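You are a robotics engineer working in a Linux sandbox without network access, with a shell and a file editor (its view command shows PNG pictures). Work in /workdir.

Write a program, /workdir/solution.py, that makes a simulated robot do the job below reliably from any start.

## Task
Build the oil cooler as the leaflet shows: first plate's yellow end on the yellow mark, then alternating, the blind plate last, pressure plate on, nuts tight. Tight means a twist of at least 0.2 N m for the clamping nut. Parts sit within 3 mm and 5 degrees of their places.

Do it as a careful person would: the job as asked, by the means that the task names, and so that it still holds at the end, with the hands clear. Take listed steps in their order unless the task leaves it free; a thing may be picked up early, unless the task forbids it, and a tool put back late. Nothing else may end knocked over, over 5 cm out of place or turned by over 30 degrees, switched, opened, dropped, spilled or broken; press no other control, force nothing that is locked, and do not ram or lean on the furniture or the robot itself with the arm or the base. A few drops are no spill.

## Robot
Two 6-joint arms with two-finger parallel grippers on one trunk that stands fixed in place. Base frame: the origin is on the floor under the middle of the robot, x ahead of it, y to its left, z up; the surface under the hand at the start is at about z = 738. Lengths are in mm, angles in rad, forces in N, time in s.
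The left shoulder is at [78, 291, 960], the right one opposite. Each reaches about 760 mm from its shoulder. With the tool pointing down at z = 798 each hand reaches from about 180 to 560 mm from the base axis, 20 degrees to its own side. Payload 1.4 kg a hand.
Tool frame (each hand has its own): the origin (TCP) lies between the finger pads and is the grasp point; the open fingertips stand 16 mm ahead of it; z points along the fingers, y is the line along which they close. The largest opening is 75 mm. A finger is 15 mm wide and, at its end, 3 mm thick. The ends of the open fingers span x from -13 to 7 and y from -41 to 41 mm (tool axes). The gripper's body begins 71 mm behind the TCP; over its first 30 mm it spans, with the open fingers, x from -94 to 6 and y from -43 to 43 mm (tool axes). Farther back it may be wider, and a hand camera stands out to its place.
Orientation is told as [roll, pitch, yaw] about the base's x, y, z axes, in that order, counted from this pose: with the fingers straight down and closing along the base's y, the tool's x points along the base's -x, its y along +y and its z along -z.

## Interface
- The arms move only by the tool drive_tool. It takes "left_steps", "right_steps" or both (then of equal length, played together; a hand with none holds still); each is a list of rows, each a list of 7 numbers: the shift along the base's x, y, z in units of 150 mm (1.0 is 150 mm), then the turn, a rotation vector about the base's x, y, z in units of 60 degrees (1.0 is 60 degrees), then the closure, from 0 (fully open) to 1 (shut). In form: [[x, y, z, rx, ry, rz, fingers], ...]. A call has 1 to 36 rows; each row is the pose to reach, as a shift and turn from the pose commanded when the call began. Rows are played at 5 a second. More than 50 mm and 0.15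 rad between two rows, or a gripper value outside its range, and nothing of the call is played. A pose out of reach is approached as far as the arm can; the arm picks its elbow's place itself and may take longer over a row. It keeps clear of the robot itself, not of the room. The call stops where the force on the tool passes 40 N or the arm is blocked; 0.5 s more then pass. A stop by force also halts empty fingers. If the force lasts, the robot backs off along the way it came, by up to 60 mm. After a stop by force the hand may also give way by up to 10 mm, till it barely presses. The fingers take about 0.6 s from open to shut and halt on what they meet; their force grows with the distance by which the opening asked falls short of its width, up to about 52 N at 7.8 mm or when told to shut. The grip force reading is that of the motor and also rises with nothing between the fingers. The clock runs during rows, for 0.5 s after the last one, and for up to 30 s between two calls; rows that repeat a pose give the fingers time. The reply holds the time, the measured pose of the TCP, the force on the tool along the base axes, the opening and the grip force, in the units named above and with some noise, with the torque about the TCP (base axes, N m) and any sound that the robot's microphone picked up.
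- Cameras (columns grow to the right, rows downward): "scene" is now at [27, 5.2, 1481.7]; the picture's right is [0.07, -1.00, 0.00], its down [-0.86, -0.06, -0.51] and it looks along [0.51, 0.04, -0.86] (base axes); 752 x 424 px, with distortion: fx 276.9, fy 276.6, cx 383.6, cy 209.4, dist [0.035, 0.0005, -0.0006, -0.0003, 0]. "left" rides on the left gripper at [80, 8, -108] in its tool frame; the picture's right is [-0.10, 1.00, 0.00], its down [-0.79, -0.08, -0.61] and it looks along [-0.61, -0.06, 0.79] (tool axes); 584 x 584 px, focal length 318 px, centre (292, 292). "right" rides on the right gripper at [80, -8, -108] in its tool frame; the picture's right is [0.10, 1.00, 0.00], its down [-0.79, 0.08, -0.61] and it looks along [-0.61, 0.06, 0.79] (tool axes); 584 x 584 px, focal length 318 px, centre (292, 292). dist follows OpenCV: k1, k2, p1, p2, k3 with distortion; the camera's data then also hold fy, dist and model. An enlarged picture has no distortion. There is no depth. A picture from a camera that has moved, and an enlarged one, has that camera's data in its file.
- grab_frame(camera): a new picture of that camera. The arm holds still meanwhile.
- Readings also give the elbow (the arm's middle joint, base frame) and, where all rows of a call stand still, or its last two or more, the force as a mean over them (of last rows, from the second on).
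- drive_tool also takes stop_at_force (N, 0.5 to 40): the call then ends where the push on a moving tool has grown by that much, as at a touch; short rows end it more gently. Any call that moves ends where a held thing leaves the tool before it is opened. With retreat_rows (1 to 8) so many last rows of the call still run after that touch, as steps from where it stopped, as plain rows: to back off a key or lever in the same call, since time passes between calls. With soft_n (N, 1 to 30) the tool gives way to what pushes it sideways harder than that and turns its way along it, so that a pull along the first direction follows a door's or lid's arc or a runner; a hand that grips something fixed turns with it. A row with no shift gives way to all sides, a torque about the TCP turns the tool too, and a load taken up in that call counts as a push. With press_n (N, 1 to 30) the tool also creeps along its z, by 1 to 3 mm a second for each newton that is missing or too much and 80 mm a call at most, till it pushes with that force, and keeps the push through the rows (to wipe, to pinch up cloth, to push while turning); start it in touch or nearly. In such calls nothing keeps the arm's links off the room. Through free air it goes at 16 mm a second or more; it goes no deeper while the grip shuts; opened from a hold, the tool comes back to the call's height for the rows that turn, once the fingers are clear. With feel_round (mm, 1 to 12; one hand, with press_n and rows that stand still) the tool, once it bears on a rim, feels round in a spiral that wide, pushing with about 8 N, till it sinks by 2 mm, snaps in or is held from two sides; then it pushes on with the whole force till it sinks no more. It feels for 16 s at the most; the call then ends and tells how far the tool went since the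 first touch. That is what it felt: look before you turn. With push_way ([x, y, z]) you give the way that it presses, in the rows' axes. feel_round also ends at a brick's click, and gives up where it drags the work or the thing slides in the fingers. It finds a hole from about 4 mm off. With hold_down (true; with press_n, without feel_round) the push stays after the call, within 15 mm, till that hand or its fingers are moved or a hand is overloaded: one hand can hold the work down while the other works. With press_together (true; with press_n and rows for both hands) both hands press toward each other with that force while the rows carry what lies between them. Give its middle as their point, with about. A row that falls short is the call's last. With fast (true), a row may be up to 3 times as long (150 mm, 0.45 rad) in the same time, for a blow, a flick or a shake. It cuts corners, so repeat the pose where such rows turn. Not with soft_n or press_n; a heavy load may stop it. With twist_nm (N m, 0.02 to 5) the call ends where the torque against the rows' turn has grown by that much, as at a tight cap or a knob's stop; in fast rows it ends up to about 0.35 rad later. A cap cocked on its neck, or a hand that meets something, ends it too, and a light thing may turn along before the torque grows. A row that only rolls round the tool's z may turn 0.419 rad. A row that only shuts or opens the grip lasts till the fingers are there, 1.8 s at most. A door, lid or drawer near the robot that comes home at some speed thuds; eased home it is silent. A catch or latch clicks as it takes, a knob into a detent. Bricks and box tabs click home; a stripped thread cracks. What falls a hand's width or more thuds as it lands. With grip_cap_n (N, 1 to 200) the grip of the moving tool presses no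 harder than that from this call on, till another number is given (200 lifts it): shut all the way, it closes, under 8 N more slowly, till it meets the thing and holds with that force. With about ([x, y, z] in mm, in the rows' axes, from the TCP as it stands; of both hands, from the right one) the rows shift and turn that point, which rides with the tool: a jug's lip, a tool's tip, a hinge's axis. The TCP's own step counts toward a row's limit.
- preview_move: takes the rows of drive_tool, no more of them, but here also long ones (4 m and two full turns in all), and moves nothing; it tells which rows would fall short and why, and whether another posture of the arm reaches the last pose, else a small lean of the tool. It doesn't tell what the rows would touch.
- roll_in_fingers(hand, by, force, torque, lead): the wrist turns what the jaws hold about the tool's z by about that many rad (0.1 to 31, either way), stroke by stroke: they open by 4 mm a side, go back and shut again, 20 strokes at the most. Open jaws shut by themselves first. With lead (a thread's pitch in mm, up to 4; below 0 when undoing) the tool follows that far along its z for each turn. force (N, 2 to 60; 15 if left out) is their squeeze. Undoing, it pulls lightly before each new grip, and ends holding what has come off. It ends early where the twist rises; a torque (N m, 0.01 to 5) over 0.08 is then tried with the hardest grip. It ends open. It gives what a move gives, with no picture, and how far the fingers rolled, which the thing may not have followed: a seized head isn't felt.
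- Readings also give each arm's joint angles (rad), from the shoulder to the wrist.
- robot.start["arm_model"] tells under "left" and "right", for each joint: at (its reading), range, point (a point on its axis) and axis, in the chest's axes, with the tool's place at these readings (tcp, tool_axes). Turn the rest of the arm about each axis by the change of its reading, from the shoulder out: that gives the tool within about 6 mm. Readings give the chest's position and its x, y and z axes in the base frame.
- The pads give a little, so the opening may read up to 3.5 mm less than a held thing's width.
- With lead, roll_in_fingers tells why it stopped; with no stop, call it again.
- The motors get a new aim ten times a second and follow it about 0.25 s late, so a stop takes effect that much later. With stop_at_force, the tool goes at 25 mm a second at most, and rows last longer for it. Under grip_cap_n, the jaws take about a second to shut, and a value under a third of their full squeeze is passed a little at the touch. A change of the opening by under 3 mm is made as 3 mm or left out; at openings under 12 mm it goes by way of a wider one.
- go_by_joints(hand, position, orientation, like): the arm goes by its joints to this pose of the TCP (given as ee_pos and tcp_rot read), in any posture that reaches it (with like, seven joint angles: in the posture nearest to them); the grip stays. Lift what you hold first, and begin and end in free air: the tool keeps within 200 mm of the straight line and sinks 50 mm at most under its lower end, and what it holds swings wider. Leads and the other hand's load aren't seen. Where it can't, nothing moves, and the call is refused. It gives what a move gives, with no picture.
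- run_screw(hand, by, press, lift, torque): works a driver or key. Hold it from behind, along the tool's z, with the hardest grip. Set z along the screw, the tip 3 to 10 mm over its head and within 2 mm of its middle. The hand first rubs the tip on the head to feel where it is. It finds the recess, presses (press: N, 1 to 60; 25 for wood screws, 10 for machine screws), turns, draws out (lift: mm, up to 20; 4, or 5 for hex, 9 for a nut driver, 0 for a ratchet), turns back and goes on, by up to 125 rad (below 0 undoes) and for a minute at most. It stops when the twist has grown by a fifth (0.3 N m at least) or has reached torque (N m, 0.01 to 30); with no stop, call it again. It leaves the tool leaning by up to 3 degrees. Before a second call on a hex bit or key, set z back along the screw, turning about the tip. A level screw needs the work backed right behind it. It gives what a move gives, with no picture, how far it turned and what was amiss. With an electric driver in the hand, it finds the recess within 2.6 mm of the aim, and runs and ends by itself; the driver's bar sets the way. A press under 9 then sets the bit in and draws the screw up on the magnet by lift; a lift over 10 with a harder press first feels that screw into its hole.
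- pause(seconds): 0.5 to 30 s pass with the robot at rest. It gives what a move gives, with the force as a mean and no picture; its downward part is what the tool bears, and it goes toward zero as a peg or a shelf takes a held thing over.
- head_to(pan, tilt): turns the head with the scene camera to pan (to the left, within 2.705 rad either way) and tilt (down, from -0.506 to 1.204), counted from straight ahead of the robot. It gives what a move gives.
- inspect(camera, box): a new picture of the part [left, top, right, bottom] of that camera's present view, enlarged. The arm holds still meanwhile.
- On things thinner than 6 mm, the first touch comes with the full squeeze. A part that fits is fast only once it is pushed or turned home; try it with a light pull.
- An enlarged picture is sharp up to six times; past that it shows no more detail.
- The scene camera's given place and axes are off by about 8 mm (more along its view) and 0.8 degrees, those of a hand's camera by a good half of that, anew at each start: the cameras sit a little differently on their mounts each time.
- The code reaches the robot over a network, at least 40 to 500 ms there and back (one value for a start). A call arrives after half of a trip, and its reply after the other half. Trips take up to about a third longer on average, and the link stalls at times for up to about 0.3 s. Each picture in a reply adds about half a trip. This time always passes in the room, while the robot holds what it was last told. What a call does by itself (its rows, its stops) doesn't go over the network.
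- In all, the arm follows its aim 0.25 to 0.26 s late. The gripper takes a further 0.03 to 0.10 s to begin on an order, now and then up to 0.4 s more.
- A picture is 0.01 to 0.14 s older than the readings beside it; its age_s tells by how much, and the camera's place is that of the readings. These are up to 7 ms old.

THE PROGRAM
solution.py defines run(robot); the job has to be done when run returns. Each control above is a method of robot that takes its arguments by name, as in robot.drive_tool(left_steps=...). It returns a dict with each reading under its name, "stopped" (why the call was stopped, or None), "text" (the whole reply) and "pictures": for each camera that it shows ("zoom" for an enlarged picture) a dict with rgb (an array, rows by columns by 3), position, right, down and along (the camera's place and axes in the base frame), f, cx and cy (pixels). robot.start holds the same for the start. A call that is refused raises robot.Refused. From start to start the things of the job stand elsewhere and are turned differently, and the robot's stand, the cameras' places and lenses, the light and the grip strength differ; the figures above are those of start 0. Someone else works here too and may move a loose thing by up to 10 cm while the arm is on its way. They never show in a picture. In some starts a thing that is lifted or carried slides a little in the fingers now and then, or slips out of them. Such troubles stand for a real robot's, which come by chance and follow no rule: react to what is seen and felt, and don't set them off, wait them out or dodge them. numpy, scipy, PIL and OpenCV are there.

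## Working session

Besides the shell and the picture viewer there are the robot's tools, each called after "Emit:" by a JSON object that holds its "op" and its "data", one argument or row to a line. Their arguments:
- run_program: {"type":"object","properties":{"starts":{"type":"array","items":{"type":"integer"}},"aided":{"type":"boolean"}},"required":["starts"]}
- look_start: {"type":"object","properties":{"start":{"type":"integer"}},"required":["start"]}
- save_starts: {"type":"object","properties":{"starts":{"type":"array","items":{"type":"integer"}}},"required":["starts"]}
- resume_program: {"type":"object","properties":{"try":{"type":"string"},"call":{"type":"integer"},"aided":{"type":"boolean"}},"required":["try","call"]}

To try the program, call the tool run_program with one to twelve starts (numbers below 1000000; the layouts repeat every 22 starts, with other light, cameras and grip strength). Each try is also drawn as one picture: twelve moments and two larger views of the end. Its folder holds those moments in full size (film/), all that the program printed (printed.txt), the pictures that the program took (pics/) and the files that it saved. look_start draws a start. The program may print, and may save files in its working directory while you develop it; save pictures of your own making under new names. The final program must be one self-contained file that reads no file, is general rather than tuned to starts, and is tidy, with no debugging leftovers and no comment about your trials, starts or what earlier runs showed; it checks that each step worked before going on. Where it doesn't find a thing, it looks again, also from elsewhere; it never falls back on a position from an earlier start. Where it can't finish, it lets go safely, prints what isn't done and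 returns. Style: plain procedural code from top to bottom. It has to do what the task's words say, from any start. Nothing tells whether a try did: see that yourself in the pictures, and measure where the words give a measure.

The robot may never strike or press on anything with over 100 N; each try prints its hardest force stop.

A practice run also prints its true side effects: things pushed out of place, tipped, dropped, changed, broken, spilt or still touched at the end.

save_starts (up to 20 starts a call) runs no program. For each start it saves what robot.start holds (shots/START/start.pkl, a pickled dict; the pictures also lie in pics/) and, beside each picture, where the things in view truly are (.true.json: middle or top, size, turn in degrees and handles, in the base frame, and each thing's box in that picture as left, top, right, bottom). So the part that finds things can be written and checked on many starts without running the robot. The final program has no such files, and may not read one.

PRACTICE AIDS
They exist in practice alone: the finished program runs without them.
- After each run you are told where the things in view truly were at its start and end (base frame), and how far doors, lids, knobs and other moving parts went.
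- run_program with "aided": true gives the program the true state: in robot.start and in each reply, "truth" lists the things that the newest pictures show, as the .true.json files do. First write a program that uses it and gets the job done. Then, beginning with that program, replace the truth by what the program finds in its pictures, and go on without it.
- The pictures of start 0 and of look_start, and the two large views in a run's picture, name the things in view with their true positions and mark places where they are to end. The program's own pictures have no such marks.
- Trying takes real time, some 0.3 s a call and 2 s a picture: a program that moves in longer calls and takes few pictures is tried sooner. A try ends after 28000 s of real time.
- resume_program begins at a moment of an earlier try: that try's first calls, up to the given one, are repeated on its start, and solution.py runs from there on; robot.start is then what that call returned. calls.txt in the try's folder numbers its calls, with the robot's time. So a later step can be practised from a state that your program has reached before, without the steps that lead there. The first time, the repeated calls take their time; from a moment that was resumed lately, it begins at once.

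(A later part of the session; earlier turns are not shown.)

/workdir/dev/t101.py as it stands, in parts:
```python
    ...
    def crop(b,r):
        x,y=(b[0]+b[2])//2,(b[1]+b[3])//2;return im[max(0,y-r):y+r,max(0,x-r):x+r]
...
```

View /workdir/dev/ends_062.png

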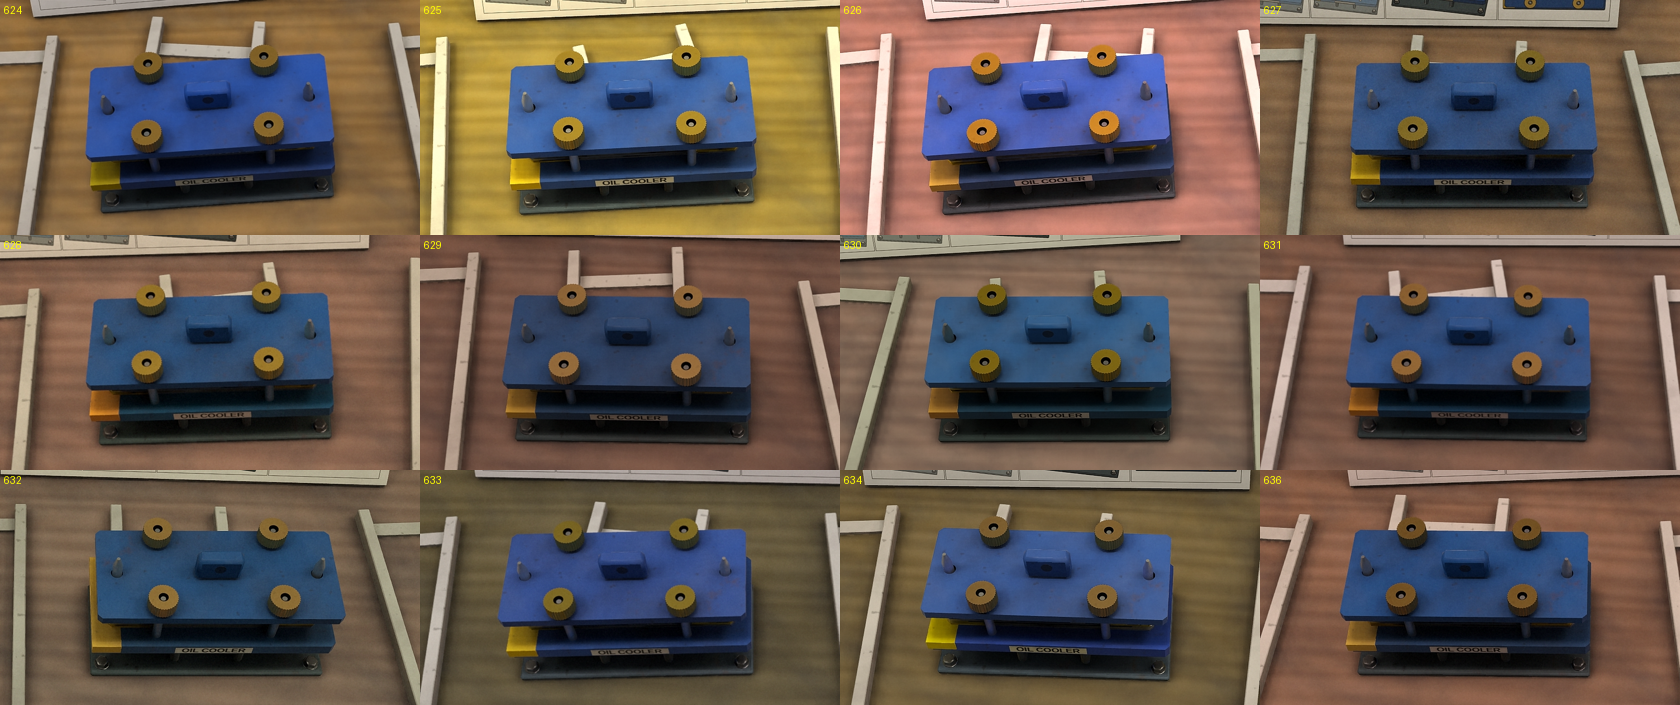

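```bash
cd /workdir && python - <<'E'
import glob,os,json
from PIL import Image, ImageDraw
rows=[]
for s,call in [(625,578),(626,462),(626,628),(627,94),(627,327)]:
    d=f'runs/062_start{s}'
    calls=[l.split() for l in open(d+'/calls.txt') if l[0].isdigit()]
    n=sum(1 for c in calls if int(c[0])<call and c[3] in('inspect','grab_frame'))
    p=sorted(glob.glob(d+'/pics/*.png'), key=lambda f:int(os.path.basename(f).split('_')[0]))[3:]
    tot=sum(1 for c in calls if c[3] in('inspect','grab_frame'))
    print(s,call,n,tot,len(p),[os.path.basename(x) for x in p[n-2:n+3]], [c[3] for c in calls[call-8:call]])
    r=[]
    for f in p[n-2:n+3]:
        im=Image.open(f).convert('RGB'); im.thumbnail((380,260))
        ImageDraw.Draw(im).text((4,4),f'{s} {os.path.basename(f)}',fill=(0,255,0)); r.append(im)
    rows.append(r)
M=Image.new('RGB',(380*5,260*5))
for j,r in enumerate(rows):
    for k,i in enumerate(r): M.paste(i,(k*380,j*260))
M.save('dev/slips_062.png')
E
```

```text
625 578 142 197 197 ['622_left.png', '624_left.png', '634_zoom.png', '635_zoom.png', '636_zoom.png'] ['grab_frame', 'drive_tool', 'grab_frame', 'drive_tool', 'drive_tool', 'drive_tool', 'drive_tool', 'pause']
626 462 140 248 248 ['500_left.png', '505_zoom.png', '511_zoom.png', '512_zoom.png', '513_zoom.png'] ['grab_frame', 'drive_tool', 'drive_tool', 'drive_tool', 'drive_tool', 'inspect', 'drive_tool', 'pause']
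626 628 174 248 248 ['673_left.png', '675_left.png', '686_zoom.png', '687_zoom.png', '688_zoom.png'] ['grab_frame', 'drive_tool', 'grab_frame', 'drive_tool', 'drive_tool', 'drive_tool', 'drive_tool', 'pause']
627 94 42 207 207 ['106_right.png', '108_right.png', '120_zoom.png', '121_zoom.png', '122_zoom.png'] ['grab_frame', 'drive_tool', 'grab_frame', 'drive_tool', 'drive_tool', 'drive_tool', 'drive_tool', 'pause']
627 327 114 207 207 ['361_left.png', '367_left.png', '373_zoom.png', '374_zoom.png', '375_zoom.png'] ['grab_frame', 'drive_tool', 'drive_tool', 'drive_tool', 'drive_tool', 'grab_frame', 'drive_tool', 'pause']
```

View /workdir/dev/slips_062.png

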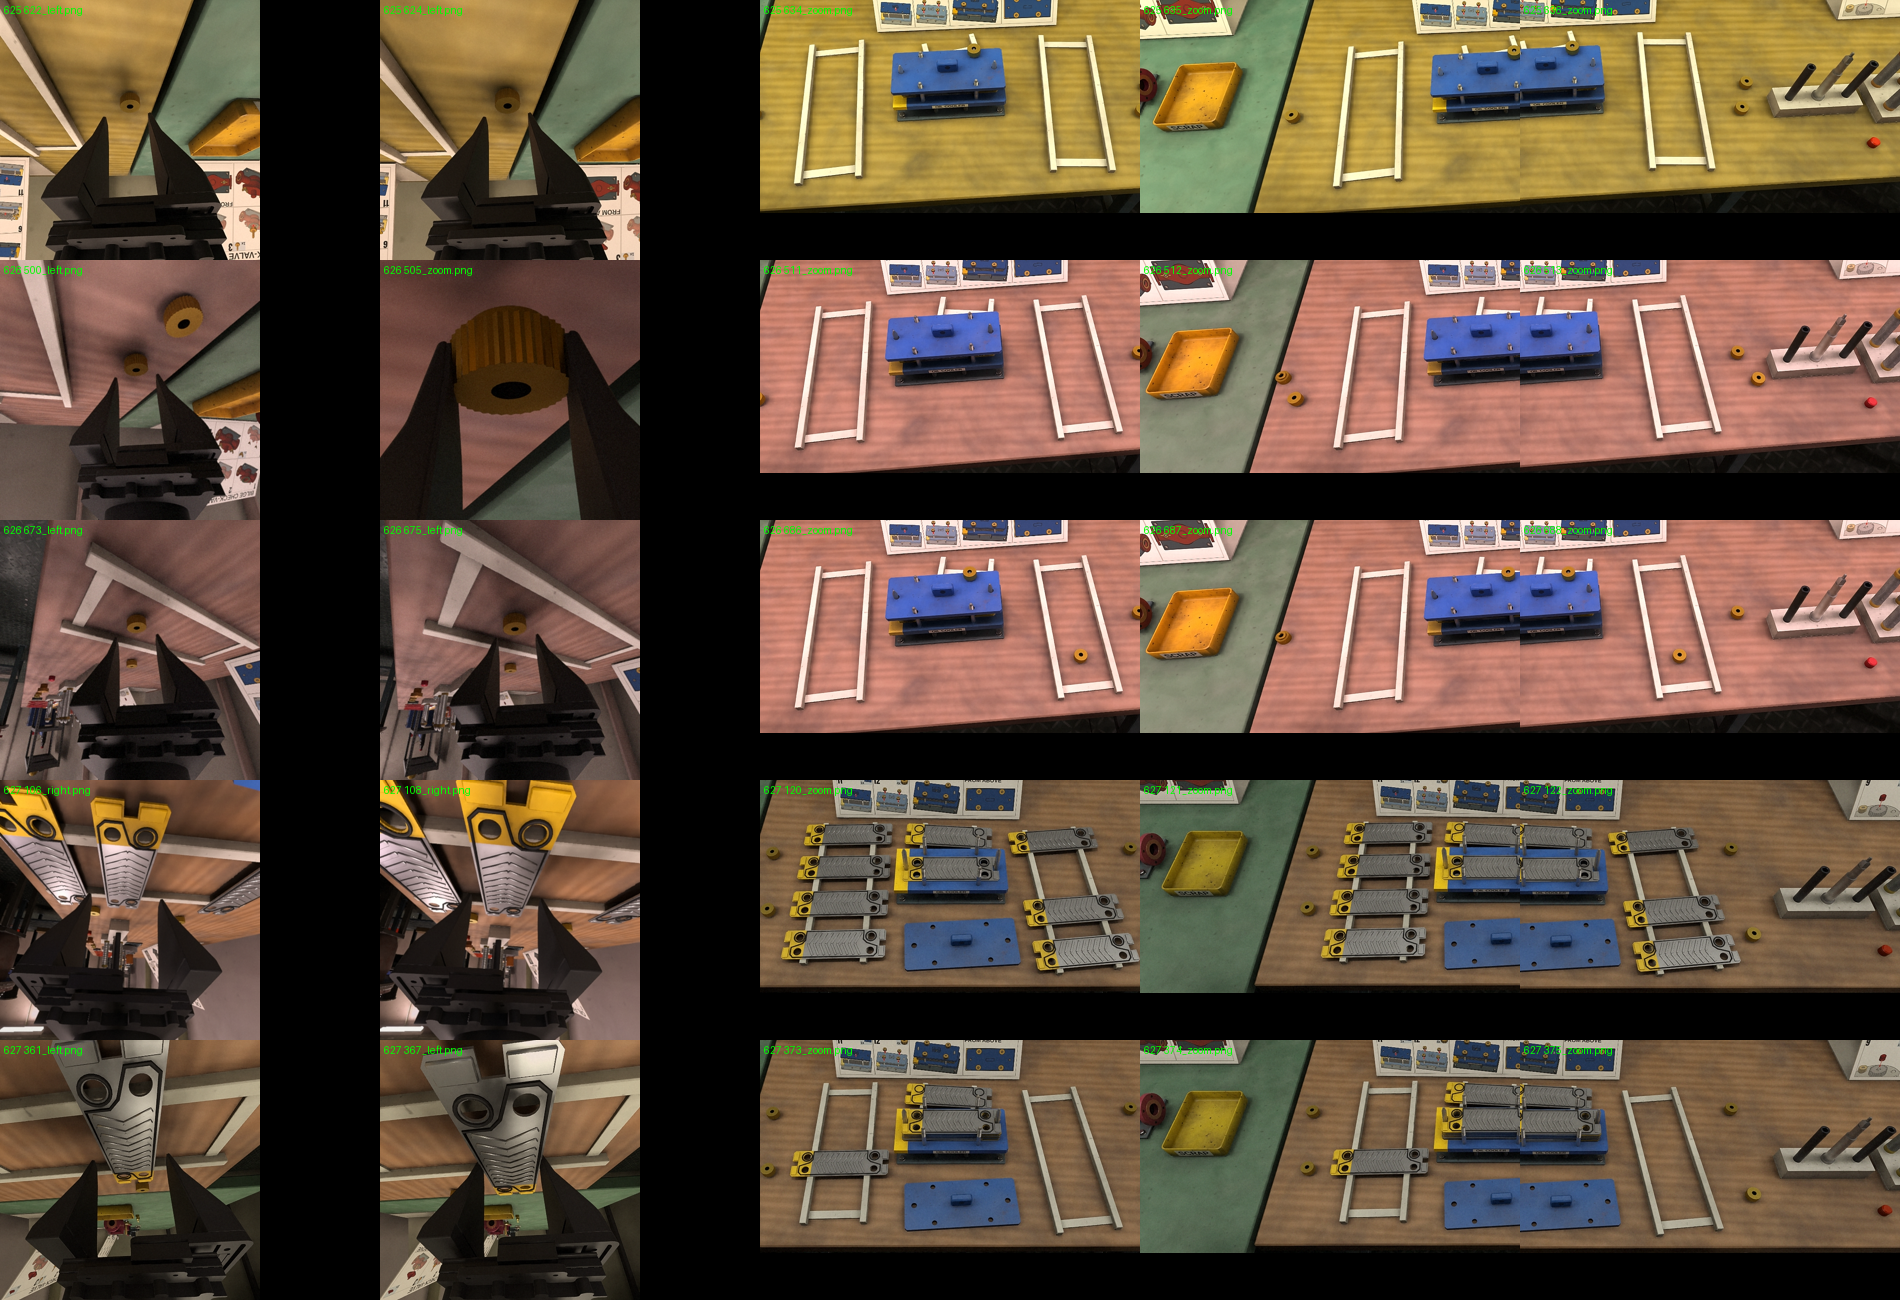

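```bash
cd /workdir && python - <<'E'
import glob,os,json
from PIL import Image, ImageDraw
d='runs/062_start626'
p=sorted(glob.glob(d+'/pics/*.png'), key=lambda f:int(os.path.basename(f).split('_')[0]))
q=[f for f in p if int(os.path.basename(f).split('_')[0])>=686]
print(len(q),[os.path.basename(f) for f in q])
M=Image.new('RGB',(200*10,170*8))
for k,f in enumerate(q[:80]):
    im=Image.open(f).convert('RGB'); im.thumbnail((200,170))
    ImageDraw.Draw(im).text((2,2),os.path.basename(f),fill=(0,255,0)); M.paste(im,((k%10)*200,(k//10)*170))
M.save('dev/seq_626.png')
im=Image.open(d+'/pics/687_zoom.png'); print(im.size)
w,h=im.size
c=im.crop((int(w*0.30),int(h*0.44),int(w*0.46),int(h*0.66))).resize((640,500),Image.LANCZOS)
e=Image.open(d+'/pics/1284_zoom.png').convert('RGB')
N=Image.new('RGB',(640+e.width,max(500,e.height))); N.paste(c,(0,0)); N.paste(e,(640,0)); N.save('dev/nut_626.png')
E
grep -n -i "upside\|collar\|flip" solution.py
```

```text
74 ['686_zoom.png', '687_zoom.png', '688_zoom.png', '689_zoom.png', '690_zoom.png', '691_zoom.png', '692_zoom.png', '694_left.png', '696_left.png', '698_left.png', '701_left.png', '708_zoom.png', '710_zoom.png', '711_left.png', '714_zoom.png', '715_left.png', '720_zoom.png', '726_left.png', '790_zoom.png', '792_right.png', '795_right.png', '797_right.png', '800_right.png', '807_zoom.png', '809_zoom.png', '810_right.png', '817_zoom.png', '818_right.png', '823_zoom.png', '825_left.png', '869_zoom.png', '871_left.png', '873_left.png', '886_zoom.png', '887_zoom.png', '888_zoom.png', '889_zoom.png', '890_zoom.png', '891_zoom.png', '892_zoom.png', '893_zoom.png', '894_zoom.png', '895_zoom.png', '898_left.png', '900_left.png', '902_left.png', '914_zoom.png', '915_zoom.png', '916_zoom.png', '917_zoom.png', '918_zoom.png', '919_zoom.png',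 '920_zoom.png', '922_left.png', '924_left.png', '926_left.png', '930_left.png', '935_zoom.png', '937_zoom.png', '938_left.png', '942_zoom.png', '943_left.png', '949_zoom.png', '952_left.png', '995_zoom.png', '997_left.png', '1042_left.png', '1057_left.png', '1120_left.png', '1165_left.png', '1198_left.png', '1228_left.png', '1260_left.png', '1284_zoom.png']
(752, 421)
31:KNURL_HEIGHT = 12.0         # the nut's wide upper part; a narrower collar is under it
33:COLLAR_RADIUS = 8.7
112:    rims = [(KNURL_RADIUS, 0), (KNURL_RADIUS, KNURL_HEIGHT), (COLLAR_RADIUS, NUT_HEIGHT)]
256:    """A nut at T as this picture shows it: the outlines of its knurl and collar, and the face that is in view."""
258:    for radius, end in ((KNURL_RADIUS, 0), (COLLAR_RADIUS, -NUT_HEIGHT)):
263:        collar = edges[1][:, :3]
264:        passing = collar - (eye - collar) * (KNURL_HEIGHT + collar[:, 2:]) / (eye - collar)[:, 2:]
```

View /workdir/dev/nut_626.png

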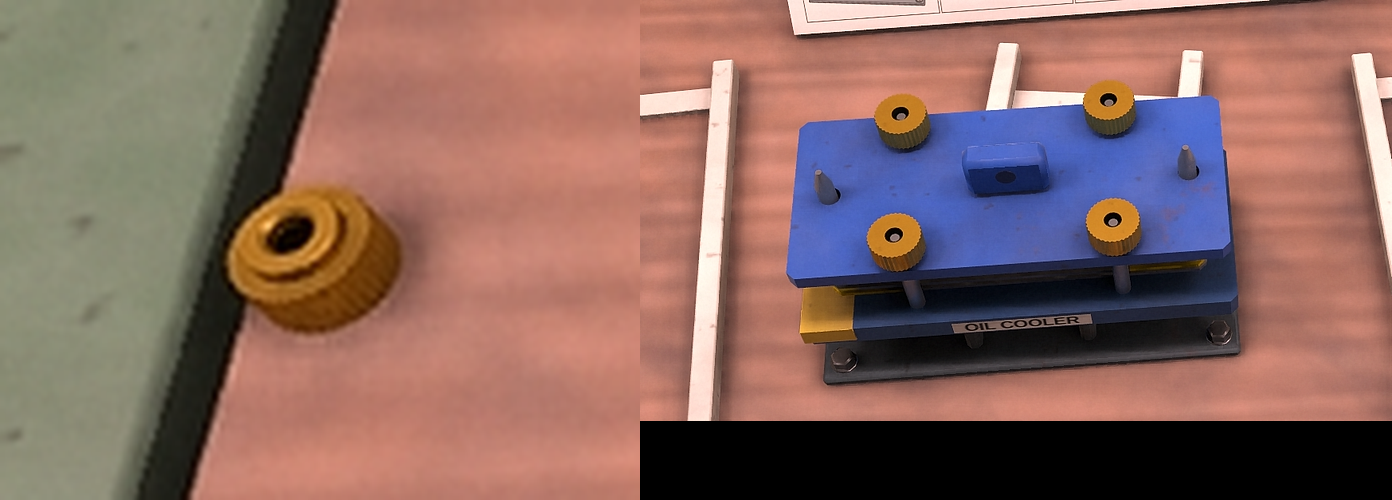

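View /workdir/dev/seq_626.png

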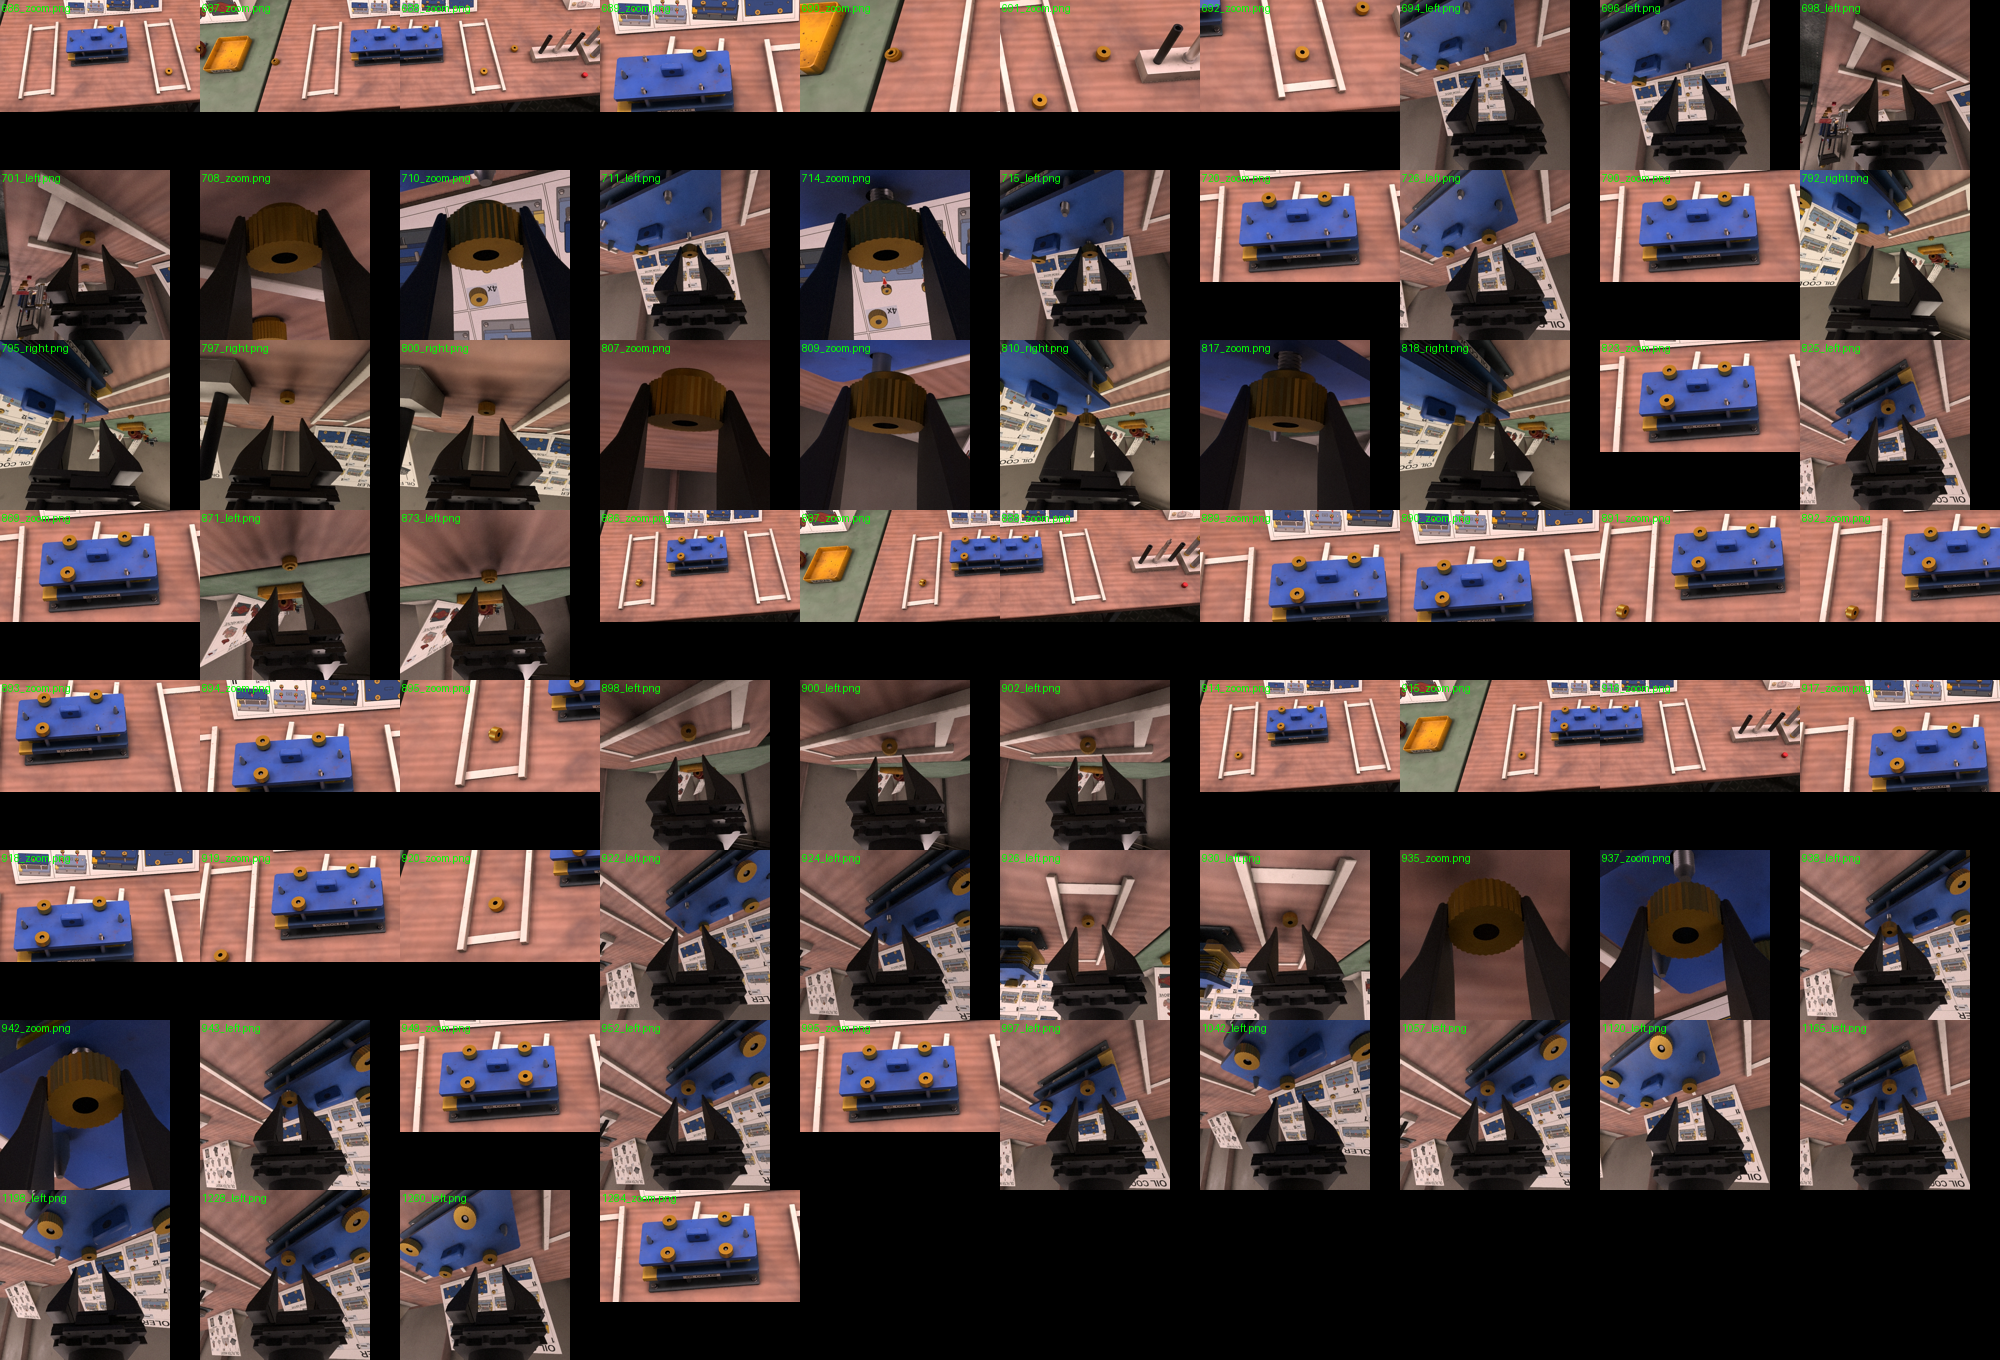

